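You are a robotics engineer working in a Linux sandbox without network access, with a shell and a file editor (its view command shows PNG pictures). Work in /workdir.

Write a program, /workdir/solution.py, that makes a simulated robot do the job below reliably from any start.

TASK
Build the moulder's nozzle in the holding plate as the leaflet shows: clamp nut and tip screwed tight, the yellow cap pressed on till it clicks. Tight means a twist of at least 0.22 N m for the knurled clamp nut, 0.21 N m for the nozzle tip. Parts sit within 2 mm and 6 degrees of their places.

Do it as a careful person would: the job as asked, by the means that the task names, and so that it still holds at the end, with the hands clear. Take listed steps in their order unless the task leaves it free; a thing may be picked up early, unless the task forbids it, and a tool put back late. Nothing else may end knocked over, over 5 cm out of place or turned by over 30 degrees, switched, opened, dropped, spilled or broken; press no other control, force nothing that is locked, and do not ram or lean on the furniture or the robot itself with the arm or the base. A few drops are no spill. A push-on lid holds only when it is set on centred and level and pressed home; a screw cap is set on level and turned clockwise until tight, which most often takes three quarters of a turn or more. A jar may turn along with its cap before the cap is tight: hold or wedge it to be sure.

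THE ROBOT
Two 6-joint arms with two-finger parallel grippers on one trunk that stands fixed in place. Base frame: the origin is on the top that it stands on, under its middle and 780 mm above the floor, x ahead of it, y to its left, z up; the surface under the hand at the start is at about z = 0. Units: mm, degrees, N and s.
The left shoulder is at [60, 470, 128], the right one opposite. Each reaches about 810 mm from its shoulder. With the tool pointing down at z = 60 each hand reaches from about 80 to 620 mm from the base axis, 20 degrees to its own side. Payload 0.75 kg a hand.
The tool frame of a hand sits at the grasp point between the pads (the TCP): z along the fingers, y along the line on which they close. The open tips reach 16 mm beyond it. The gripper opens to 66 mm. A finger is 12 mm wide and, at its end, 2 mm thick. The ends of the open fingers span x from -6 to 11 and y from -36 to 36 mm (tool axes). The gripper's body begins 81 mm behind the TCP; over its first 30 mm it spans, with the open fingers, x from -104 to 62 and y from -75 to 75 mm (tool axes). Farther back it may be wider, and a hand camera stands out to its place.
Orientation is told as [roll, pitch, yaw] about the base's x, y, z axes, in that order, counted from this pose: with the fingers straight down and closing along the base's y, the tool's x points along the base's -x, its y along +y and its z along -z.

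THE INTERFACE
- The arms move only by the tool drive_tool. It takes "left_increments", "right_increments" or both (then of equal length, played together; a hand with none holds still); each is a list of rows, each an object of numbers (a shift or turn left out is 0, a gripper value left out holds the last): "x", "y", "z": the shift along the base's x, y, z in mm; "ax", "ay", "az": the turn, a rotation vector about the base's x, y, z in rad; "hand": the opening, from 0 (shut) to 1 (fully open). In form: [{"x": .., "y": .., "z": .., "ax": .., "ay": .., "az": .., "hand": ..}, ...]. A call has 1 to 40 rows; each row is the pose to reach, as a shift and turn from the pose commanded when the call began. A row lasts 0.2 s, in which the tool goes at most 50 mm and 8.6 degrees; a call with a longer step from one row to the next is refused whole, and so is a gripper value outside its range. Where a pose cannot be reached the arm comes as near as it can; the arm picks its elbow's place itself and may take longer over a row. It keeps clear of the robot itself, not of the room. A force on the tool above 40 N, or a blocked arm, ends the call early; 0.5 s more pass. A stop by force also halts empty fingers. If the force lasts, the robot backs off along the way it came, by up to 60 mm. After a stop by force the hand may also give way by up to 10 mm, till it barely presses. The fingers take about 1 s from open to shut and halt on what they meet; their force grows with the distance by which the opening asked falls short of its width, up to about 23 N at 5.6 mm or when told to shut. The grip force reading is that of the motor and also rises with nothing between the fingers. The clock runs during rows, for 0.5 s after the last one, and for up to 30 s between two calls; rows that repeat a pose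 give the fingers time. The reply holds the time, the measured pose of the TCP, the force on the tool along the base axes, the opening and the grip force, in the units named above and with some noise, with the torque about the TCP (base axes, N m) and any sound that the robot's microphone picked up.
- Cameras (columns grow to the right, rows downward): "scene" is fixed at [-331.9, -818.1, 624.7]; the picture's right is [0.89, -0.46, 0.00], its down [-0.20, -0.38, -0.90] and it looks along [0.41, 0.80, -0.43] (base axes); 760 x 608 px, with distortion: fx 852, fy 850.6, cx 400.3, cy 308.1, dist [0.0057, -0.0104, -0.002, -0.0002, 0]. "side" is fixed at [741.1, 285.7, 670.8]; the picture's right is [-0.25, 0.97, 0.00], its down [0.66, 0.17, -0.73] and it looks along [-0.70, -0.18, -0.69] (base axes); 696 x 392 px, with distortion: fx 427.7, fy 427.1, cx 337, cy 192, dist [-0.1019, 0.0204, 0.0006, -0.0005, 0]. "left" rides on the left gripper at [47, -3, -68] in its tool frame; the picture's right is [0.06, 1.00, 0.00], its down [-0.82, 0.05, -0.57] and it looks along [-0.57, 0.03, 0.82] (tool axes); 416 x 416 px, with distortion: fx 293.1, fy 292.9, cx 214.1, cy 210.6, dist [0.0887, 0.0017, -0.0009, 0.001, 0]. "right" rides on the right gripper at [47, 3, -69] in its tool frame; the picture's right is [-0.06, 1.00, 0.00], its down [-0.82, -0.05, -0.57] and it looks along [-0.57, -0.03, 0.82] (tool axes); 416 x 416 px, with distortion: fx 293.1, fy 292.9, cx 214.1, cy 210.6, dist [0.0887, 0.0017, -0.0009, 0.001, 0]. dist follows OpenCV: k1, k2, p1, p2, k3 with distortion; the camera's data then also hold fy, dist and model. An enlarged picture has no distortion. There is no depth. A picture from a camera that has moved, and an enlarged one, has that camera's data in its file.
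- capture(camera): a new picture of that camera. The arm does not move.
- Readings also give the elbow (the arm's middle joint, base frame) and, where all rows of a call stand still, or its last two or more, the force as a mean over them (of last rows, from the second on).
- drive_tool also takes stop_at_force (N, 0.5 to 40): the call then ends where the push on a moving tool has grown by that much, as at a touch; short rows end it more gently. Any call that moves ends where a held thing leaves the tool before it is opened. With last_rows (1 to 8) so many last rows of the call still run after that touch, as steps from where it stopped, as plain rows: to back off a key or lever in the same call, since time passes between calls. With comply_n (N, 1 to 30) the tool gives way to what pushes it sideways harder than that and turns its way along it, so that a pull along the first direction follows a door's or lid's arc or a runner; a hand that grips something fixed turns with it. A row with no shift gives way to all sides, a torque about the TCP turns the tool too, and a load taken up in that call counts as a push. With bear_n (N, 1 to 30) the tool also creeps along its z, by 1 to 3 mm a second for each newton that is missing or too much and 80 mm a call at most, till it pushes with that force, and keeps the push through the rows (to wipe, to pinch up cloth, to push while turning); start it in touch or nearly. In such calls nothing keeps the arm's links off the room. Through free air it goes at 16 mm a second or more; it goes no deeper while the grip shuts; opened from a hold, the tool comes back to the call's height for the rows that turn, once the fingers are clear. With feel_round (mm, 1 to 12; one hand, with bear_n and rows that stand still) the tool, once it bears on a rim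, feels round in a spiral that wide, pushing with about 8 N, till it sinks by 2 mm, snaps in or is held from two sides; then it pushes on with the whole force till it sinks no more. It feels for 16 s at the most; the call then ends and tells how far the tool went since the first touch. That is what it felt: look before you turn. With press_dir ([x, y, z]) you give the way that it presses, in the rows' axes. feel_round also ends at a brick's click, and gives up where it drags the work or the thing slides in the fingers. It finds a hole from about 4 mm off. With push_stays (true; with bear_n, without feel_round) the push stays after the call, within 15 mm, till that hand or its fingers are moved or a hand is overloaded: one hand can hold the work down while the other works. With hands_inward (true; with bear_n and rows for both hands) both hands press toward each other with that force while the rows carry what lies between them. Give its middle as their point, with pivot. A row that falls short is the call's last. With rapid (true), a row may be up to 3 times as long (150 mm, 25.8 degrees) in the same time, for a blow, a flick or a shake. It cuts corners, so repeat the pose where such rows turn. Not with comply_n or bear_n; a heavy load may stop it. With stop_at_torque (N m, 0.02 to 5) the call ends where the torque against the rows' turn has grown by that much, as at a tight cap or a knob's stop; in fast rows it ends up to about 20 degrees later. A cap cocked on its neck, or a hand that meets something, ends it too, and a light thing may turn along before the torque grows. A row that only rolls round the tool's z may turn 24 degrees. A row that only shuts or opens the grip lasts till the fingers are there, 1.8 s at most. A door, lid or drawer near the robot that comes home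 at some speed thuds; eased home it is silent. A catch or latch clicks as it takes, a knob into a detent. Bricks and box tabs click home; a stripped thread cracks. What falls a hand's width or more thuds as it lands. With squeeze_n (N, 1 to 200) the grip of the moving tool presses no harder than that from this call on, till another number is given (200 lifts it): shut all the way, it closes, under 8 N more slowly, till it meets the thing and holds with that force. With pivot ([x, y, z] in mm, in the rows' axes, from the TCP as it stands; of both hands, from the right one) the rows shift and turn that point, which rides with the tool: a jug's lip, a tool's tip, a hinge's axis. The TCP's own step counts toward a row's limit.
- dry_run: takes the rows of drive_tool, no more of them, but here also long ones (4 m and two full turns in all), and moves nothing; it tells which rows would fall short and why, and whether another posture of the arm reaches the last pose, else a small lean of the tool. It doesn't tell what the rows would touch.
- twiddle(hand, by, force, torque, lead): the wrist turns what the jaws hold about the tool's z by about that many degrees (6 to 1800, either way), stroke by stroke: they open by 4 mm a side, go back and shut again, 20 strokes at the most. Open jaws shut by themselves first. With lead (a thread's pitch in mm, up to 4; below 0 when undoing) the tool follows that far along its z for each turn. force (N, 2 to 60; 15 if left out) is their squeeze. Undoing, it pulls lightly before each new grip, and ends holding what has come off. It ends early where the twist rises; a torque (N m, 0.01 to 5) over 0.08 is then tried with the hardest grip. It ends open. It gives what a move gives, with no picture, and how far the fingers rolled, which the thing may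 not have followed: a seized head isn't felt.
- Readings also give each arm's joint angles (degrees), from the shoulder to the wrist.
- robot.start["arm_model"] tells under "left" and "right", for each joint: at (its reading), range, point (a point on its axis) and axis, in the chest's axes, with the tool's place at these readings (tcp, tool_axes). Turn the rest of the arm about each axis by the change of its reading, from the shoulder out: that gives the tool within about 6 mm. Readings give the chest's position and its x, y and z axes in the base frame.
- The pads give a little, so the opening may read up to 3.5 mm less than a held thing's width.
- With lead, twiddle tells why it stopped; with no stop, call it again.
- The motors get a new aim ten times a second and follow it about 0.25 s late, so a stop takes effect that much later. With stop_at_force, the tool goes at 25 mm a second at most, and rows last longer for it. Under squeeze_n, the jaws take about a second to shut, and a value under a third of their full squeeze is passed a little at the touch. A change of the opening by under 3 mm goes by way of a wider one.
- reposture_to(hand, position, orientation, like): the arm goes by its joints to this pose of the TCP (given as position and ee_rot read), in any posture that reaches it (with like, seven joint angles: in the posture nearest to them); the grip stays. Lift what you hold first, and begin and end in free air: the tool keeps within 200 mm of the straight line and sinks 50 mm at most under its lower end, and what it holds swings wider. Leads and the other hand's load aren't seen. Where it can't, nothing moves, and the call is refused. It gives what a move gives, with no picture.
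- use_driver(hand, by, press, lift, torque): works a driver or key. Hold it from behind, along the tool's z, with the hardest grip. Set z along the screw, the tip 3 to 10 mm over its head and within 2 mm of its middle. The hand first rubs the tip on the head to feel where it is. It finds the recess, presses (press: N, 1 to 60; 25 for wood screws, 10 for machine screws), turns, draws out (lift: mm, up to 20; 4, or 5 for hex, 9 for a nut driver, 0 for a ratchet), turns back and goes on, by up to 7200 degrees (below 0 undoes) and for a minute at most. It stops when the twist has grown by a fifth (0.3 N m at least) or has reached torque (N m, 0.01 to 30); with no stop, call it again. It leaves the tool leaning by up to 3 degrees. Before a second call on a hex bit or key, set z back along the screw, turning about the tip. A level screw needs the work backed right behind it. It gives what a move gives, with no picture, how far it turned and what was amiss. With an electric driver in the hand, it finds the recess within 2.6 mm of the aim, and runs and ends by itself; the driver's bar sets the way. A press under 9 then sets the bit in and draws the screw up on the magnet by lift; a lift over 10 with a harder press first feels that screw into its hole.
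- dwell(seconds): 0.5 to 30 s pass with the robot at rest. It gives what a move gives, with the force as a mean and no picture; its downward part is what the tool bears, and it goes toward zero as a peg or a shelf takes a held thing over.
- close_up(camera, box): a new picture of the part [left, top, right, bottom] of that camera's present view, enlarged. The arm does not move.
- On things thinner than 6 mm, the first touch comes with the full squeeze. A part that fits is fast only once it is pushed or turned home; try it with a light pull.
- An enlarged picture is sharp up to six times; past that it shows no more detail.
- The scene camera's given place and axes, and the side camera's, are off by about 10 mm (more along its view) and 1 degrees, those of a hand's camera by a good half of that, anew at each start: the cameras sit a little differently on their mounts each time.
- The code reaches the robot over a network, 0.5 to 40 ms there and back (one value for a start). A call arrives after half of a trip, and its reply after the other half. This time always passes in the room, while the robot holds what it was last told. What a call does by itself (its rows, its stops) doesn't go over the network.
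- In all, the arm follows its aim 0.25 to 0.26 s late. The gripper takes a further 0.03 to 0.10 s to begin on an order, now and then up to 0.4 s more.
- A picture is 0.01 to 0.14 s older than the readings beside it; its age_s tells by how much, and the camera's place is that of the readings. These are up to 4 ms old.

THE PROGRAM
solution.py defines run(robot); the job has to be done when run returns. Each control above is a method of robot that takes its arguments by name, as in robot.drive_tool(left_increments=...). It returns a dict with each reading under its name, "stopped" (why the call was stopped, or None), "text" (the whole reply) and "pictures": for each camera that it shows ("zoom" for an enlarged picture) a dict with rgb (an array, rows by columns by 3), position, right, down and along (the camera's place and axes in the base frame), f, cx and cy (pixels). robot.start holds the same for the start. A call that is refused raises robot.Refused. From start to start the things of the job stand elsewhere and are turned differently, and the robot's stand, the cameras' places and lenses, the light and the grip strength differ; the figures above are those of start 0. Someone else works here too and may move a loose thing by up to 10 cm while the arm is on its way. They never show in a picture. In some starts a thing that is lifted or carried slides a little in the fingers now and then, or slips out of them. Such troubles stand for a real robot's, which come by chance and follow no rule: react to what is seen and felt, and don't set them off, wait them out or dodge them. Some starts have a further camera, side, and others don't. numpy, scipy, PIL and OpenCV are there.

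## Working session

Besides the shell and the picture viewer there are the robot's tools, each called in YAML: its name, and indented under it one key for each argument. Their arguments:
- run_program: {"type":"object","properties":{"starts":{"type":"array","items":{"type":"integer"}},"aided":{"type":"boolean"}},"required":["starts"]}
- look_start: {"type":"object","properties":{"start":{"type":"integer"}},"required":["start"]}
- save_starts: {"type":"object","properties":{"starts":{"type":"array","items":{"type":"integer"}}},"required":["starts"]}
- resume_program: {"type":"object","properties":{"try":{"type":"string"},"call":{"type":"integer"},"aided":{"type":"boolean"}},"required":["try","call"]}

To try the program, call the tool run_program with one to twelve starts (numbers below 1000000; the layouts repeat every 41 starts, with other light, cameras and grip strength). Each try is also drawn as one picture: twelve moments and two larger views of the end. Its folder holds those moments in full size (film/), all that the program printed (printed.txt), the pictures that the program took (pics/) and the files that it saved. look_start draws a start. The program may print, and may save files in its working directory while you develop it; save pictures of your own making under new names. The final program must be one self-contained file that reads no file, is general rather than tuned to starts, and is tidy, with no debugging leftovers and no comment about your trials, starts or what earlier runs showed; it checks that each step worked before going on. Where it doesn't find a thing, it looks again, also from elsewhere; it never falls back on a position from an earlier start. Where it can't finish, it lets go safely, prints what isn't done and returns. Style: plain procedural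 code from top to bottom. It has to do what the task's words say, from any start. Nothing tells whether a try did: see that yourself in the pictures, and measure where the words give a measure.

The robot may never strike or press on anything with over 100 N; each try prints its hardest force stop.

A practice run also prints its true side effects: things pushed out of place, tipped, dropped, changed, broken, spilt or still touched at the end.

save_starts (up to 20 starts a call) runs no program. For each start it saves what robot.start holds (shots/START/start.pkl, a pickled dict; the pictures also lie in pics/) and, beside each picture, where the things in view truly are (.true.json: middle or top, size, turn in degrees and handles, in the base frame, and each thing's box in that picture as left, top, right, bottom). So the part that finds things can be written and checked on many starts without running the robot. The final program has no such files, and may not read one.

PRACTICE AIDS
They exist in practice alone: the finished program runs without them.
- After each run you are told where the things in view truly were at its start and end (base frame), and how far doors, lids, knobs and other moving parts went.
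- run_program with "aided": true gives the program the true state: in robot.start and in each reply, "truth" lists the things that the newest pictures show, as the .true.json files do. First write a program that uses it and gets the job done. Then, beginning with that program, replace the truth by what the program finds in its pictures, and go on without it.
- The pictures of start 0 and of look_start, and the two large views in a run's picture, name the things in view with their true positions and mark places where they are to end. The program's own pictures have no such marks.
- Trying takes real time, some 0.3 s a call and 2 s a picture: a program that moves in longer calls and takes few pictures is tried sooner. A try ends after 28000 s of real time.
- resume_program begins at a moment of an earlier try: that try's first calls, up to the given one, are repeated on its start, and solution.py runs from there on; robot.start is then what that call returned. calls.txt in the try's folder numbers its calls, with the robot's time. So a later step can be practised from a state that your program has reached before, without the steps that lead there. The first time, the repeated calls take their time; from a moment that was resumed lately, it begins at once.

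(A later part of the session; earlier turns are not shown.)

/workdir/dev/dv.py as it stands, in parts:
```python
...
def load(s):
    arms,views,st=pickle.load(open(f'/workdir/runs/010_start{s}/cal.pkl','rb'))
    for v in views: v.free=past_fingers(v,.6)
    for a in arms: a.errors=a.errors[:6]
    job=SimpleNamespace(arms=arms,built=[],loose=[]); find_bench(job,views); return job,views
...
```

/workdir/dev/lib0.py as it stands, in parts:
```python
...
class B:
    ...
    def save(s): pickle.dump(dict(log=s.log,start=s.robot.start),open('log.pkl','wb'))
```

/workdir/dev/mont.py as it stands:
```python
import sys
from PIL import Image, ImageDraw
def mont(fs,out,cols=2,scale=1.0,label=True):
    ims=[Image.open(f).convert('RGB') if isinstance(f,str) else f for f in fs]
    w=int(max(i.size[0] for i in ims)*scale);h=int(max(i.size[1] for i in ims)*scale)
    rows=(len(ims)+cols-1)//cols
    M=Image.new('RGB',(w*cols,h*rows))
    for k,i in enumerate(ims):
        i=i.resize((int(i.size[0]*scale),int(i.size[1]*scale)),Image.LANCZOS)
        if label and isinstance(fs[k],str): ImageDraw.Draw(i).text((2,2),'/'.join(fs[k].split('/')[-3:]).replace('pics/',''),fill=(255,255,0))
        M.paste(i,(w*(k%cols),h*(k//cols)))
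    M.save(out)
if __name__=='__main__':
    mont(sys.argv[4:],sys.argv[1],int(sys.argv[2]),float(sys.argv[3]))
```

run_program:
  starts: [134,135,136,137,138,139,140,141,142,143,144,145]

```text
start 134: the program ran to its end; ended at 1058 s after 521 calls; force stops 0; side effects: none; picture: runs/033_start134/film.png
truly, at the start (base frame, mm): holding plate middle [313.0, 5.0, 16.0], turned -92.0 degrees; nozzle body middle [89.0, -119.0, 15.0], turned -107.0 degrees; melt filter middle [352.0, -133.0, 16.0], turned 45.0 degrees; mixing element middle [115.0, -57.0, 9.0], turned -116.0 degrees; mixing element middle [173.0, -297.0, 9.0], turned 10.0 degrees; mixing element middle [196.0, -224.0, 17.0], turned -72.0 degrees; mixing element middle [120.0, 3.0, 9.0], turned -76.0 degrees; insulating ring middle [220.0, 145.0, 13.0], turned -90.0 degrees; heater band middle [217.0, 297.0, 15.0], turned 88.0 degrees; heater band middle [288.0, 243.0, 18.0], turned 0.0 degrees; sensor ring middle [291.0, 136.0, 13.0], turned 8.0 degrees; heater band middle [360.0, 243.0, 18.0], turned 0.0 degrees; copper sealing ring middle [283.0, -177.0, 12.0], turned 69.0 degrees; knurled clamp nut middle [360.0, 145.0, 14.0], turned -90.0 degrees; nozzle tip middle [231.0, -167.0, 26.0], turned 167.0 degrees; tip cap middle [377.0, -263.0, 16.0], turned 44.0 degrees
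truly, at the end (base frame, mm): holding plate middle [313.0, 5.0, 16.0], turned -92.0 degrees; nozzle body middle [313.0, 5.0, 84.0], turned 85.0 degrees; melt filter middle [312.0, 6.0, 68.0], turned 78.0 degrees; mixing element middle [312.0, 5.0, 102.0], turned 17.0 degrees; mixing element middle [312.0, 5.0, 137.0], turned -99.0 degrees; mixing element middle [312.0, 6.0, 120.0], turned -124.0 degrees; mixing element middle [313.0, 5.0, 85.0], turned 168.0 degrees; insulating ring middle [313.0, 5.0, 42.0], turned 146.0 degrees; heater band middle [317.0, 6.0, 77.0], turned -89.0 degrees; heater band middle [318.0, 5.0, 57.0], turned -92.0 degrees; sensor ring middle [318.0, 6.0, 91.0], turned -90.0 degrees; heater band middle [317.0, 5.0, 106.0], turned -93.0 degrees; copper sealing ring middle [312.0, 5.0, 134.0], turned 114.0 degrees; knurled clamp nut middle [313.0, 5.0, 122.0], turned -12.0 degrees; nozzle tip middle [313.0, 5.0, 156.0], turned 111.0 degrees; tip cap middle [313.0, 5.0, 172.0], turned 109.0 degrees
The nozzle is built.

start 135: the program ran to its end; ended at 1075 s after 533 calls; force stops 0; side effects: none; picture: runs/033_start135/film.png
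truly, at the start (base frame, mm): holding plate middle [285.0, 0.0, 16.0], turned -90.0 degrees; nozzle body middle [95.0, -190.0, 15.0], turned 93.0 degrees; melt filter middle [317.0, -106.0, 16.0], turned -146.0 degrees; mixing element middle [186.0, -133.0, 17.0], turned -3.0 degrees; mixing element middle [107.0, 31.0, 9.0], turned -162.0 degrees; mixing element middle [124.0, -77.0, 9.0], turned 97.0 degrees; mixing element middle [195.0, -10.0, 9.0], turned 162.0 degrees; insulating ring middle [220.0, 145.0, 13.0], turned -90.0 degrees; heater band middle [213.0, 205.0, 18.0], turned -6.0 degrees; heater band middle [288.0, 243.0, 18.0], turned 0.0 degrees; sensor ring middle [290.0, 139.0, 13.0], turned 180.0 degrees; heater band middle [229.0, 327.0, 10.0], turned 62.0 degrees; copper sealing ring middle [409.0, -150.0, 10.0], turned -33.0 degrees; knurled clamp nut middle [360.0, 145.0, 14.0], turned -90.0 degrees; nozzle tip middle [281.0, -269.0, 26.0], turned -90.0 degrees; tip cap middle [350.0, -256.0, 16.0], turned -90.0 degrees
truly, at the end (base frame, mm): holding plate middle [285.0, 0.0, 16.0], turned -90.0 degrees; nozzle body middle [285.0, 0.0, 84.0], turned -153.0 degrees; melt filter middle [285.0, 0.0, 68.0], turned 154.0 degrees; mixing element middle [285.0, 0.0, 137.0], turned -34.0 degrees; mixing element middle [285.0, 0.0, 85.0], turned -151.0 degrees; mixing element middle [285.0, 0.0, 102.0], turned 168.0 degrees; mixing element middle [285.0, 0.0, 120.0], turned -96.0 degrees; insulating ring middle [285.0, 0.0, 42.0], turned -32.0 degrees; heater band middle [290.0, -1.0, 57.0], turned -91.0 degrees; heater band middle [290.0, 0.0, 106.0], turned -92.0 degrees; sensor ring middle [291.0, -1.0, 91.0], turned -92.0 degrees; heater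 band middle [290.0, -1.0, 77.0], turned -92.0 degrees; copper sealing ring middle [285.0, -1.0, 134.0], turned 12.0 degrees; knurled clamp nut middle [285.0, 0.0, 122.0], turned -21.0 degrees; nozzle tip middle [285.0, 0.0, 156.0], turned 18.0 degrees; tip cap middle [285.0, 0.0, 172.0], turned -106.0 degrees
melt filter: it isn't where it was seen
copper sealing ring: the fingers didn't get hold of it
The nozzle is built.

start 136: the program ran to its end; ended at 1064 s after 515 calls; force stops 0; side effects: none; picture: runs/033_start136/film.png
truly, at the start (base frame, mm): holding plate middle [231.0, -3.0, 16.0], turned 5.0 degrees; nozzle body middle [295.0, -231.0, 72.0], turned -13.0 degrees; melt filter middle [188.0, -164.0, 16.0], turned -21.0 degrees; mixing element middle [409.0, -182.0, 8.0], turned -90.0 degrees; mixing element middle [65.0, -80.0, 9.0], turned -144.0 degrees; mixing element middle [238.0, -219.0, 17.0], turned 90.0 degrees; mixing element middle [141.0, -294.0, 9.0], turned 144.0 degrees; insulating ring middle [352.0, 60.0, 5.0], turned -27.0 degrees; heater band middle [216.0, 303.0, 14.0], turned 16.0 degrees; heater band middle [346.0, 263.0, 18.0], turned 165.0 degrees; sensor ring middle [290.0, 139.0, 13.0], turned 180.0 degrees; heater band middle [223.0, 152.0, 18.0], turned -124.0 degrees; copper sealing ring middle [349.0, -35.0, 4.0], turned 60.0 degrees; knurled clamp nut middle [360.0, 145.0, 14.0], turned -90.0 degrees; nozzle tip middle [270.0, -113.0, 26.0], turned 107.0 degrees; tip cap middle [175.0, -221.0, 16.0], turned -82.0 degrees
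truly, at the end (base frame, mm): holding plate middle [231.0, -3.0, 16.0], turned 5.0 degrees; nozzle body middle [231.0, -3.0, 84.0], turned -58.0 degrees; melt filter middle [231.0, -3.0, 68.0], turned -145.0 degrees; mixing element middle [231.0, -3.0, 120.0], turned -138.0 degrees; mixing element middle [231.0, -3.0, 85.0], turned -167.0 degrees; insulating ring middle [231.0, -3.0, 42.0], turned -45.0 degrees; heater band middle [232.0, -8.0, 77.0], turned -176.0 degrees; heater band middle [232.0, -8.0, 57.0], turned -176.0 degrees; sensor ring middle [232.0, -9.0, 91.0], turned -176.0 degrees; heater band middle [232.0, -7.0, 106.0], turned -175.0 degrees; copper sealing ring middle [231.0, -2.0, 134.0], turned -6.0 degrees; knurled clamp nut middle [231.0, -3.0, 122.0], turned -50.0 degrees; nozzle tip middle [231.0, -3.0, 156.0], turned -147.0 degrees; tip cap middle [231.0, -3.0, 172.0], turned 173.0 degrees; reject bin middle [360.0, 490.0, 30.0], turned -90.0 degrees; air hose middle [439.0, -483.0, 82.0]
The nozzle is built.

start 137: the program ran to its end; ended at 1006 s after 500 calls; force stops 0; side effects: none; picture: runs/033_start137/film.png
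truly, at the start (base frame, mm): holding plate middle [285.0, 0.0, 16.0], turned -90.0 degrees; nozzle body middle [436.0, -280.0, 38.0], turned -148.0 degrees; melt filter middle [76.0, -108.0, 8.0], turned 36.0 degrees; mixing element middle [327.0, -99.0, 17.0], turned 60.0 degrees; mixing element middle [251.0, -141.0, 17.0], turned -87.0 degrees; mixing element middle [88.0, 60.0, 9.0], turned 4.0 degrees; mixing element middle [332.0, -142.0, 17.0], turned -34.0 degrees; insulating ring middle [223.0, 118.0, 13.0], turned 39.0 degrees; heater band middle [216.0, 243.0, 18.0], turned 0.0 degrees; heater band middle [288.0, 243.0, 18.0], turned 0.0 degrees; sensor ring middle [290.0, 139.0, 13.0], turned 180.0 degrees; heater band middle [360.0, 243.0, 18.0], turned 0.0 degrees; copper sealing ring middle [140.0, -135.0, 4.0], turned 121.0 degrees; knurled clamp nut middle [360.0, 145.0, 14.0], turned -90.0 degrees; nozzle tip middle [114.0, 106.0, 18.0], turned -91.0 degrees; tip cap middle [370.0, 3.0, 8.0], turned 45.0 degrees
truly, at the end (base frame, mm): holding plate middle [285.0, 0.0, 16.0], turned -90.0 degrees; nozzle body middle [285.0, 0.0, 84.0], turned -93.0 degrees; melt filter middle [285.0, 0.0, 68.0], turned 11.0 degrees; mixing element middle [285.0, 0.0, 85.0], turned 24.0 degrees; mixing element middle [285.0, 0.0, 120.0], turned 12.0 degrees; mixing element middle [285.0, 0.0, 137.0], turned 75.0 degrees; mixing element middle [285.0, 0.0, 102.0], turned 67.0 degrees; insulating ring middle [285.0, 0.0, 42.0], turned 123.0 degrees; heater band middle [290.0, 0.0, 106.0], turned -91.0 degrees; heater band middle [290.0, -1.0, 57.0], turned -92.0 degrees; sensor ring middle [291.0, 1.0, 91.0], turned -88.0 degrees; heater band middle [290.0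, 0.0, 77.0], turned -92.0 degrees; copper sealing ring middle [285.0, 0.0, 134.0], turned 111.0 degrees; knurled clamp nut middle [285.0, 0.0, 122.0], turned -39.0 degrees; nozzle tip middle [285.0, 0.0, 156.0], turned 17.0 degrees; tip cap middle [285.0, 0.0, 172.0], turned -5.0 degrees
mixing element: it isn't where it was seen
The nozzle is built.

start 138: the program ran to its end; ended at 982 s after 485 calls; force stops 0; side effects: none; picture: runs/033_start138/film.png
truly, at the start (base frame, mm): holding plate middle [279.0, 4.0, 16.0], turned -93.0 degrees; nozzle body middle [414.0, -146.0, 69.0], turned 89.0 degrees; melt filter middle [184.0, 55.0, 8.0], turned -175.0 degrees; mixing element middle [137.0, 68.0, 9.0], turned -146.0 degrees; mixing element middle [176.0, 132.0, 17.0], turned 28.0 degrees; mixing element middle [293.0, -108.0, 17.0], turned 37.0 degrees; mixing element middle [384.0, -248.0, 17.0], turned -31.0 degrees; insulating ring middle [220.0, 145.0, 13.0], turned -90.0 degrees; heater band middle [220.0, 207.0, 18.0], turned 162.0 degrees; heater band middle [288.0, 243.0, 18.0], turned 0.0 degrees; sensor ring middle [226.0, 320.0, 5.0], turned -66.0 degrees; heater band middle [360.0, 243.0, 18.0], turned 0.0 degrees; copper sealing ring middle [197.0, -164.0, 12.0], turned 121.0 degrees; knurled clamp nut middle [283.0, 137.0, 14.0], turned -3.0 degrees; nozzle tip middle [192.0, -264.0, 26.0], turned 115.0 degrees; tip cap middle [177.0, 11.0, 8.0], turned 107.0 degrees
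truly, at the end (base frame, mm): holding plate middle [279.0, 4.0, 16.0], turned -94.0 degrees; nozzle body middle [279.0, 4.0, 84.0], turned 143.0 degrees; melt filter middle [279.0, 4.0, 68.0], turned -91.0 degrees; mixing element middle [279.0, 4.0, 120.0], turned 87.0 degrees; mixing element middle [279.0, 4.0, 137.0], turned 149.0 degrees; mixing element middle [279.0, 4.0, 102.0], turned 149.0 degrees; mixing element middle [279.0, 4.0, 85.0], turned -58.0 degrees; insulating ring middle [279.0, 4.0, 42.0], turned -97.0 degrees; heater band middle [284.0, 3.0, 57.0], turned -96.0 degrees; heater band middle [284.0, 3.0, 77.0], turned -97.0 degrees; sensor ring middle [285.0, 4.0, 91.0], turned -96.0 degrees; heater band middle [284.0, 4.0, 106.0], turned -97.0 degrees; copper sealing ring middle [279.0, 4.0, 134.0], turned 94.0 degrees; knurled clamp nut middle [279.0, 4.0, 122.0], turned 102.0 degrees; nozzle tip middle [279.0, 4.0, 156.0], turned 72.0 degrees; tip cap middle [279.0, 4.0, 172.0], turned 104.0 degrees
The nozzle is built.

start 139: the program ran to its end; ended at 1152 s after 550 calls; force stops 0; side effects: none; picture: runs/033_start139/film.png
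truly, at the start (base frame, mm): holding plate middle [282.0, 10.0, 16.0], turned -90.0 degrees; nozzle body middle [131.0, -56.0, 64.0], turned -13.0 degrees; melt filter middle [364.0, 105.0, 16.0], turned 109.0 degrees; mixing element middle [365.0, -50.0, 9.0], turned -47.0 degrees; mixing element middle [57.0, -244.0, 9.0], turned -49.0 degrees; mixing element middle [268.0, -165.0, 17.0], turned -156.0 degrees; mixing element middle [360.0, -238.0, 17.0], turned -13.0 degrees; insulating ring middle [221.0, 162.0, 13.0], turned -105.0 degrees; heater band middle [216.0, 243.0, 18.0], turned 0.0 degrees; heater band middle [296.0, 229.0, 18.0], turned 102.0 degrees; sensor ring middle [290.0, 139.0, 13.0], turned 180.0 degrees; heater band middle [360.0, 243.0, 18.0], turned 0.0 degrees; copper sealing ring middle [120.0, 126.0, 4.0], turned -162.0 degrees; knurled clamp nut middle [237.0, 329.0, 6.0], turned -14.0 degrees; nozzle tip middle [404.0, -190.0, 23.0], turned -44.0 degrees; tip cap middle [158.0, -215.0, 9.0], turned -87.0 degrees
truly, at the end (base frame, mm): holding plate middle [282.0, 10.0, 16.0], turned -90.0 degrees; nozzle body middle [282.0, 10.0, 84.0], turned -92.0 degrees; melt filter middle [282.0, 9.0, 68.0], turned 148.0 degrees; mixing element middle [282.0, 10.0, 102.0], turned 48.0 degrees; mixing element middle [282.0, 9.0, 85.0], turned 174.0 degrees; mixing element middle [282.0, 9.0, 120.0], turned -27.0 degrees; insulating ring middle [282.0, 9.0, 42.0], turned 18.0 degrees; heater band middle [287.0, 10.0, 106.0], turned -89.0 degrees; heater band middle [287.0, 9.0, 57.0], turned -89.0 degrees; sensor ring middle [288.0, 10.0, 91.0], turned -89.0 degrees; heater band middle [287.0, 9.0, 77.0], turned -89.0 degrees; copper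 sealing ring middle [282.0, 10.0, 134.0], turned -8.0 degrees; knurled clamp nut middle [282.0, 10.0, 122.0], turned 75.0 degrees; nozzle tip middle [282.0, 10.0, 156.0], turned -90.0 degrees; tip cap middle [282.0, 10.0, 172.0], turned 59.0 degrees; reject bin middle [360.0, 490.0, 30.0], turned -90.0 degrees
The nozzle is built.

start 140: the program ran to its end; ended at 959 s after 481 calls; force stops 0; side effects: none; picture: runs/033_start140/film.png
truly, at the start (base frame, mm): holding plate middle [285.0, 100.0, 16.0], turned -90.0 degrees; nozzle body middle [435.0, -190.0, 33.0], turned -153.0 degrees; melt filter middle [145.0, 170.0, 8.0], turned -46.0 degrees; mixing element middle [180.0, -75.0, 17.0], turned 112.0 degrees; mixing element middle [313.0, -143.0, 17.0], turned -4.0 degrees; mixing element middle [325.0, -8.0, 17.0], turned 168.0 degrees; mixing element middle [72.0, 118.0, 9.0], turned -62.0 degrees; insulating ring middle [227.0, 222.0, 13.0], turned -2.0 degrees; heater band middle [214.0, 302.0, 18.0], turned 93.0 degrees; heater band middle [288.0, 343.0, 18.0], turned 0.0 degrees; sensor ring middle [290.0, 239.0, 13.0], turned -180.0 degrees; heater band middle [360.0, 343.0, 18.0], turned 0.0 degrees; copper sealing ring middle [72.0, -65.0, 4.0], turned 145.0 degrees; knurled clamp nut middle [348.0, 229.0, 14.0], turned -4.0 degrees; nozzle tip middle [288.0, -59.0, 26.0], turned 36.0 degrees; tip cap middle [44.0, 211.0, 8.0], turned -178.0 degrees
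truly, at the end (base frame, mm): holding plate middle [285.0, 100.0, 16.0], turned -90.0 degrees; nozzle body middle [285.0, 100.0, 84.0], turned 27.0 degrees; melt filter middle [285.0, 100.0, 68.0], turned 30.0 degrees; mixing element middle [285.0, 100.0, 137.0], turned -14.0 degrees; mixing element middle [285.0, 100.0, 85.0], turned -12.0 degrees; mixing element middle [284.0, 100.0, 102.0], turned -108.0 degrees; mixing element middle [285.0, 100.0, 120.0], turned -88.0 degrees; insulating ring middle [284.0, 100.0, 42.0], turned 36.0 degrees; heater band middle [290.0, 99.0, 57.0], turned -92.0 degrees; heater band middle [289.0, 100.0, 106.0], turned -93.0 degrees; sensor ring middle [290.0, 100.0, 91.0], turned -92.0 degrees; heater band middle [290.0, 100.0, 77.0], turned -92.0 degrees; copper sealing ring middle [285.0, 100.0, 134.0], turned 79.0 degrees; knurled clamp nut middle [285.0, 100.0, 122.0], turned 101.0 degrees; nozzle tip middle [285.0, 100.0, 156.0], turned 16.0 degrees; tip cap middle [285.0, 100.0, 172.0], turned 107.0 degrees
The nozzle is built.

start 141: the program ran to its end; ended at 1072 s after 520 calls; force stops 0; side effects: none; picture: runs/033_start141/film.png
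truly, at the start (base frame, mm): holding plate middle [285.0, 200.0, 16.0], turned -90.0 degrees; nozzle body middle [445.0, -64.0, 61.0], turned 172.0 degrees; melt filter middle [36.0, 127.0, 8.0], turned 28.0 degrees; mixing element middle [209.0, -31.0, 17.0], turned 17.0 degrees; mixing element middle [357.0, 21.0, 17.0], turned -178.0 degrees; mixing element middle [192.0, 177.0, 9.0], turned 129.0 degrees; mixing element middle [371.0, 264.0, 9.0], turned -101.0 degrees; insulating ring middle [220.0, 345.0, 13.0], turned -90.0 degrees; heater band middle [216.0, 443.0, 18.0], turned 0.0 degrees; heater band middle [288.0, 443.0, 18.0], turned 0.0 degrees; sensor ring middle [290.0, 339.0, 13.0], turned -180.0 degrees; heater band middle [360.0, 443.0, 18.0], turned 0.0 degrees; copper sealing ring middle [186.0, 19.0, 12.0], turned -84.0 degrees; knurled clamp nut middle [360.0, 345.0, 14.0], turned -90.0 degrees; nozzle tip middle [296.0, 12.0, 26.0], turned 141.0 degrees; tip cap middle [62.0, 215.0, 8.0], turned -25.0 degrees
truly, at the end (base frame, mm): holding plate middle [285.0, 200.0, 16.0], turned -90.0 degrees; nozzle body middle [285.0, 200.0, 84.0], turned -153.0 degrees; melt filter middle [285.0, 200.0, 68.0], turned 151.0 degrees; mixing element middle [285.0, 200.0, 120.0], turned 96.0 degrees; mixing element middle [285.0, 200.0, 137.0], turned -33.0 degrees; mixing element middle [285.0, 200.0, 102.0], turned -161.0 degrees; mixing element middle [285.0, 200.0, 85.0], turned 33.0 degrees; insulating ring middle [285.0, 200.0, 42.0], turned -91.0 degrees; heater band middle [290.0, 200.0, 77.0], turned -92.0 degrees; heater band middle [290.0, 200.0, 106.0], turned -93.0 degrees; sensor ring middle [290.0, 200.0, 91.0], turned -91.0 degrees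; heater band middle [290.0, 199.0, 57.0], turned -94.0 degrees; copper sealing ring middle [285.0, 200.0, 134.0], turned 169.0 degrees; knurled clamp nut middle [285.0, 200.0, 122.0], turned -11.0 degrees; nozzle tip middle [285.0, 200.0, 156.0], turned -142.0 degrees; tip cap middle [285.0, 200.0, 172.0], turned -73.0 degrees
mixing element: it isn't where it was seen
The nozzle is built.

start 142: the program ran to its end; ended at 1100 s after 508 calls; force stops 0; side effects: none; picture: runs/033_start142/film.png
truly, at the start (base frame, mm): holding plate middle [277.0, -6.0, 16.0], turned -88.0 degrees; nozzle body middle [99.0, -116.0, 64.0], turned 106.0 degrees; melt filter middle [225.0, 194.0, 16.0], turned -74.0 degrees; mixing element middle [81.0, 82.0, 9.0], turned 90.0 degrees; mixing element middle [409.0, -221.0, 8.0], turned 90.0 degrees; mixing element middle [158.0, 7.0, 9.0], turned -72.0 degrees; mixing element middle [175.0, -39.0, 9.0], turned -55.0 degrees; insulating ring middle [220.0, 145.0, 13.0], turned -90.0 degrees; heater band middle [216.0, 243.0, 18.0], turned 0.0 degrees; heater band middle [288.0, 243.0, 18.0], turned 0.0 degrees; sensor ring middle [290.0, 139.0, 13.0], turned 180.0 degrees; heater band middle [360.0, 243.0, 18.0], turned 0.0 degrees; copper sealing ring middle [161.0, -268.0, 8.0], turned -130.0 degrees; knurled clamp nut middle [360.0, 145.0, 14.0], turned -90.0 degrees; nozzle tip middle [157.0, -182.0, 22.0], turned 168.0 degrees; tip cap middle [254.0, -181.0, 16.0], turned 163.0 degrees
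truly, at the end (base frame, mm): holding plate middle [277.0, -6.0, 16.0], turned -88.0 degrees; nozzle body middle [277.0, -6.0, 84.0], turned -31.0 degrees; melt filter middle [277.0, -6.0, 68.0], turned -65.0 degrees; mixing element middle [277.0, -6.0, 102.0], turned 22.0 degrees; mixing element middle [277.0, -6.0, 120.0], turned -91.0 degrees; mixing element middle [277.0, -6.0, 85.0], turned 161.0 degrees; mixing element middle [277.0, -6.0, 137.0], turned -109.0 degrees; insulating ring middle [277.0, -6.0, 42.0], turned -54.0 degrees; heater band middle [282.0, -6.0, 106.0], turned -89.0 degrees; heater band middle [281.0, -6.0, 57.0], turned -90.0 degrees; sensor ring middle [282.0, -6.0, 91.0], turned -89.0 degrees; heater band middle [282.0, -6.0, 77.0], turned -90.0 degrees; copper sealing ring middle [276.0, -6.0, 134.0], turned 108.0 degrees; knurled clamp nut middle [277.0, -6.0, 122.0], turned -25.0 degrees; nozzle tip middle [277.0, -6.0, 156.0], turned 142.0 degrees; tip cap middle [277.0, -6.0, 172.0], turned 154.0 degrees
The nozzle is built.

start 143: the program ran to its end; ended at 1069 s after 527 calls; force stops 0; side effects: none; picture: runs/033_start143/film.png
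truly, at the start (base frame, mm): holding plate middle [317.0, 0.0, 16.0], turned -92.0 degrees; nozzle body middle [197.0, -261.0, 72.0], turned 59.0 degrees; melt filter middle [135.0, 100.0, 8.0], turned -18.0 degrees; mixing element middle [263.0, -279.0, 17.0], turned 90.0 degrees; mixing element middle [319.0, -252.0, 17.0], turned 108.0 degrees; mixing element middle [119.0, -72.0, 9.0], turned 175.0 degrees; mixing element middle [188.0, -76.0, 8.0], turned 1.0 degrees; insulating ring middle [220.0, 145.0, 13.0], turned -90.0 degrees; heater band middle [217.0, 262.0, 18.0], turned -70.0 degrees; heater band middle [288.0, 243.0, 18.0], turned 0.0 degrees; sensor ring middle [290.0, 139.0, 13.0], turned -180.0 degrees; heater band middle [360.0, 243.0, 18.0], turned 0.0 degrees; copper sealing ring middle [264.0, -187.0, 12.0], turned 50.0 degrees; knurled clamp nut middle [355.0, 179.0, 14.0], turned 87.0 degrees; nozzle tip middle [388.0, -192.0, 26.0], turned 163.0 degrees; tip cap middle [304.0, -112.0, 16.0], turned -144.0 degrees
truly, at the end (base frame, mm): holding plate middle [317.0, 0.0, 16.0], turned -92.0 degrees; nozzle body middle [317.0, 0.0, 84.0], turned -35.0 degrees; melt filter middle [317.0, 0.0, 68.0], turned 123.0 degrees; mixing element middle [317.0, 0.0, 120.0], turned -138.0 degrees; mixing element middle [317.0, 0.0, 85.0], turned 124.0 degrees; mixing element middle [317.0, 0.0, 102.0], turned 9.0 degrees; mixing element middle [317.0, 0.0, 137.0], turned 51.0 degrees; insulating ring middle [317.0, -1.0, 42.0], turned 22.0 degrees; heater band middle [322.0, -1.0, 77.0], turned -93.0 degrees; heater band middle [322.0, -1.0, 57.0], turned -94.0 degrees; sensor ring middle [323.0, -1.0, 91.0], turned -95.0 degrees; heater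 band middle [322.0, -1.0, 106.0], turned -94.0 degrees; copper sealing ring middle [317.0, -1.0, 134.0], turned 32.0 degrees; knurled clamp nut middle [317.0, 0.0, 122.0], turned 28.0 degrees; nozzle tip middle [317.0, 0.0, 156.0], turned -84.0 degrees; tip cap middle [317.0, 0.0, 172.0], turned -155.0 degrees
The nozzle is built.

start 144: the program ran to its end; ended at 1037 s after 535 calls; force stops 2, the hardest at 40 N; side effects: none; picture: runs/033_start144/film.png
truly, at the start (base frame, mm): holding plate middle [285.0, 100.0, 16.0], turned -90.0 degrees; nozzle body middle [235.0, -91.0, 72.0], turned -119.0 degrees; melt filter middle [203.0, 34.0, 8.0], turned 62.0 degrees; mixing element middle [247.0, 21.0, 8.0], turned -2.0 degrees; mixing element middle [69.0, 38.0, 9.0], turned 4.0 degrees; mixing element middle [153.0, -272.0, 9.0], turned -163.0 degrees; mixing element middle [87.0, 262.0, 9.0], turned -27.0 degrees; insulating ring middle [217.0, 267.0, 13.0], turned 58.0 degrees; heater band middle [234.0, 366.0, 18.0], turned 2.0 degrees; heater band middle [288.0, 343.0, 18.0], turned 0.0 degrees; sensor ring middle [285.0, 278.0, 13.0], turned 21.0 degrees; heater band middle [360.0, 343.0, 18.0], turned 0.0 degrees; copper sealing ring middle [162.0, -98.0, 9.0], turned -25.0 degrees; knurled clamp nut middle [360.0, 245.0, 14.0], turned -90.0 degrees; nozzle tip middle [66.0, 162.0, 18.0], turned -148.0 degrees; tip cap middle [69.0, -170.0, 8.0], turned -165.0 degrees
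truly, at the end (base frame, mm): holding plate middle [285.0, 100.0, 16.0], turned -90.0 degrees; nozzle body middle [285.0, 100.0, 84.0], turned -32.0 degrees; melt filter middle [285.0, 100.0, 68.0], turned -171.0 degrees; mixing element middle [285.0, 100.0, 137.0], turned -133.0 degrees; mixing element middle [285.0, 100.0, 85.0], turned -145.0 degrees; mixing element middle [285.0, 100.0, 120.0], turned -95.0 degrees; mixing element middle [285.0, 100.0, 102.0], turned 4.0 degrees; insulating ring middle [285.0, 100.0, 42.0], turned 101.0 degrees; heater band middle [290.0, 100.0, 57.0], turned -91.0 degrees; heater band middle [289.0, 100.0, 77.0], turned -93.0 degrees; sensor ring middle [291.0, 100.0, 91.0], turned -92.0 degrees; heater band middle [290.0, 100.0, 106.0], turned -92.0 degrees; copper sealing ring middle [285.0, 100.0, 134.0], turned -88.0 degrees; knurled clamp nut middle [285.0, 100.0, 122.0], turned 4.0 degrees; nozzle tip middle [285.0, 100.0, 156.0], turned -103.0 degrees; tip cap middle [285.0, 100.0, 172.0], turned -147.0 degrees
nozzle body: it has turned too far in the fingers
The nozzle is built.

start 145: the program ran to its end; ended at 1045 s after 511 calls; force stops 0; side effects: none; picture: runs/033_start145/film.png
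truly, at the start (base frame, mm): holding plate middle [257.0, 3.0, 16.0], turned 2.0 degrees; nozzle body middle [300.0, -184.0, 72.0], turned -53.0 degrees; melt filter middle [404.0, -173.0, 8.0], turned -109.0 degrees; mixing element middle [115.0, -225.0, 9.0], turned -156.0 degrees; mixing element middle [99.0, 214.0, 9.0], turned 46.0 degrees; mixing element middle [353.0, -236.0, 17.0], turned -14.0 degrees; mixing element middle [242.0, -131.0, 17.0], turned -144.0 degrees; insulating ring middle [230.0, 172.0, 13.0], turned 143.0 degrees; heater band middle [216.0, 243.0, 18.0], turned 0.0 degrees; heater band middle [307.0, 229.0, 18.0], turned 157.0 degrees; sensor ring middle [290.0, 139.0, 13.0], turned 180.0 degrees; heater band middle [230.0, 342.0, 10.0], turned -99.0 degrees; copper sealing ring middle [143.0, -24.0, 4.0], turned -159.0 degrees; knurled clamp nut middle [360.0, 145.0, 14.0], turned -90.0 degrees; nozzle tip middle [72.0, 110.0, 18.0], turned 90.0 degrees; tip cap middle [388.0, -220.0, 16.0], turned 23.0 degrees
truly, at the end (base frame, mm): holding plate middle [257.0, 3.0, 16.0], turned 2.0 degrees; nozzle body middle [257.0, 3.0, 84.0], turned -121.0 degrees; melt filter middle [257.0, 3.0, 68.0], turned -147.0 degrees; mixing element middle [257.0, 3.0, 120.0], turned -65.0 degrees; mixing element middle [257.0, 3.0, 137.0], turned 4.0 degrees; mixing element middle [257.0, 3.0, 85.0], turned -123.0 degrees; mixing element middle [257.0, 3.0, 102.0], turned -52.0 degrees; insulating ring middle [258.0, 3.0, 42.0], turned 140.0 degrees; heater band middle [257.0, -2.0, 106.0], turned -178.0 degrees; heater band middle [257.0, -2.0, 77.0], turned -177.0 degrees; sensor ring middle [258.0, -3.0, 91.0], turned -178.0 degrees;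 heater band middle [257.0, -3.0, 57.0], turned -178.0 degrees; copper sealing ring middle [258.0, 3.0, 134.0], turned 130.0 degrees; knurled clamp nut middle [257.0, 3.0, 122.0], turned -18.0 degrees; nozzle tip middle [257.0, 3.0, 156.0], turned 70.0 degrees; tip cap middle [257.0, 3.0, 172.0], turned 90.0 degrees
The nozzle is built.
```

```bash
cd /workdir; ls runs/033_start144; sed -n '40,100p' runs/033_start144/calls.txt | cut -c1-110 | awk '{printf "%s | ", $0}' | sed 's/  */ /g'; echo; cd dev; cat > v7.py <<'E'
import glob,json,numpy as np,os,sys
from PIL import Image
ims=[]
for s,P in (('136',(231,-3,135)),('139',(282,10,135))):
    n=0
    for f in sorted(glob.glob(f'/workdir/runs/033_start{s}/pics/*.json'),key=lambda f:int(f.split('/')[-1].split('_')[0])):
        if 'true' in f: continue
        p=json.load(open(f)); d=np.array(P)-p['position']; A=np.array([p['right'],p['down'],p['along']]); l=A@d
        im=Image.open(f[:-4]+'png'); u=l[:2]/l[2]*p['f']+[p['cx'],p['cy']]; half=im.size[0]/2/p['f']*np.linalg.norm(d)
        if np.abs(u-im.size[0]/2).max()<im.size[0]*.2 and 27<half<38 and n<4 and -d[2]/np.linalg.norm(d)<.95:
            n+=1; o=f'/tmp/{s}_{os.path.basename(f)[:3]}.png'; im.resize((380,380)).save(o); ims.append(o)
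            if n==1: break
os.system('python3 mont.py a.png 2 1 '+' '.join(ims))
E
python3 v7.py
```

```text
calls.txt
film
film.png
pics
printed.txt
solution.py
40 83.6 s drive_tool | 41 83.7 s close_up | 42 86.5 s drive_tool | 43 89.4 s drive_tool | 44 89.5 s close_up | 45 92.0 s drive_tool | 46 93.3 s drive_tool | 47 94.8 s drive_tool | 48 94.8 s close_up | 49 101.2 s drive_tool | 50 101.2 s close_up | 51 101.4 s close_up | 52 103.2 s drive_tool | 53 108.3 s drive_tool | 54 108.3 s close_up | 55 109.5 s drive_tool | 56 110.7 s drive_tool | 57 112.4 s drive_tool | 58 113.5 s drive_tool | 59 115.2 s drive_tool | 60 118.5 s drive_tool | 61 119.8 s drive_tool | 62 119.9 s close_up | 63 122.1 s drive_tool | 64 122.1 s close_up | 65 125.5 s drive_tool | 66 125.5 s close_up | 67 129.3 s drive_tool | 68 134.7 s drive_tool | 69 134.7 s close_up | 70 137.0 s drive_tool | 71 138.3 s drive_tool | 72 139.8 s drive_tool | 73 139.9 s close_up | 74 142.8 s drive_tool | 75 142.8 s close_up | 76 143.0 s close_up | 77 144.5 s drive_tool | 78 145.2 s drive_tool | 79 146.2 s drive_tool | 80 147.9 s drive_tool | 81 149.1 s drive_tool | 82 150.6 s drive_tool | 83 155.8 s drive_tool | 84 160.7 s drive_tool | 85 160.7 s close_up | 86 163.4 s drive_tool | 87 167.9 s drive_tool | 88 167.9 s close_up | 89 170.2 s drive_tool | 90 171.9 s drive_tool | 91 173.2 s drive_tool | 92 174.8 s drive_tool | 93 174.8 s close_up | 94 181.5 s drive_tool | 95 181.5 s close_up | 96 181.5 s close_up | 97 183.4 s drive_tool | 98 184.9 s drive_tool | 99 186.4 s drive_tool | 100 188.3 s drive_tool | 
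```

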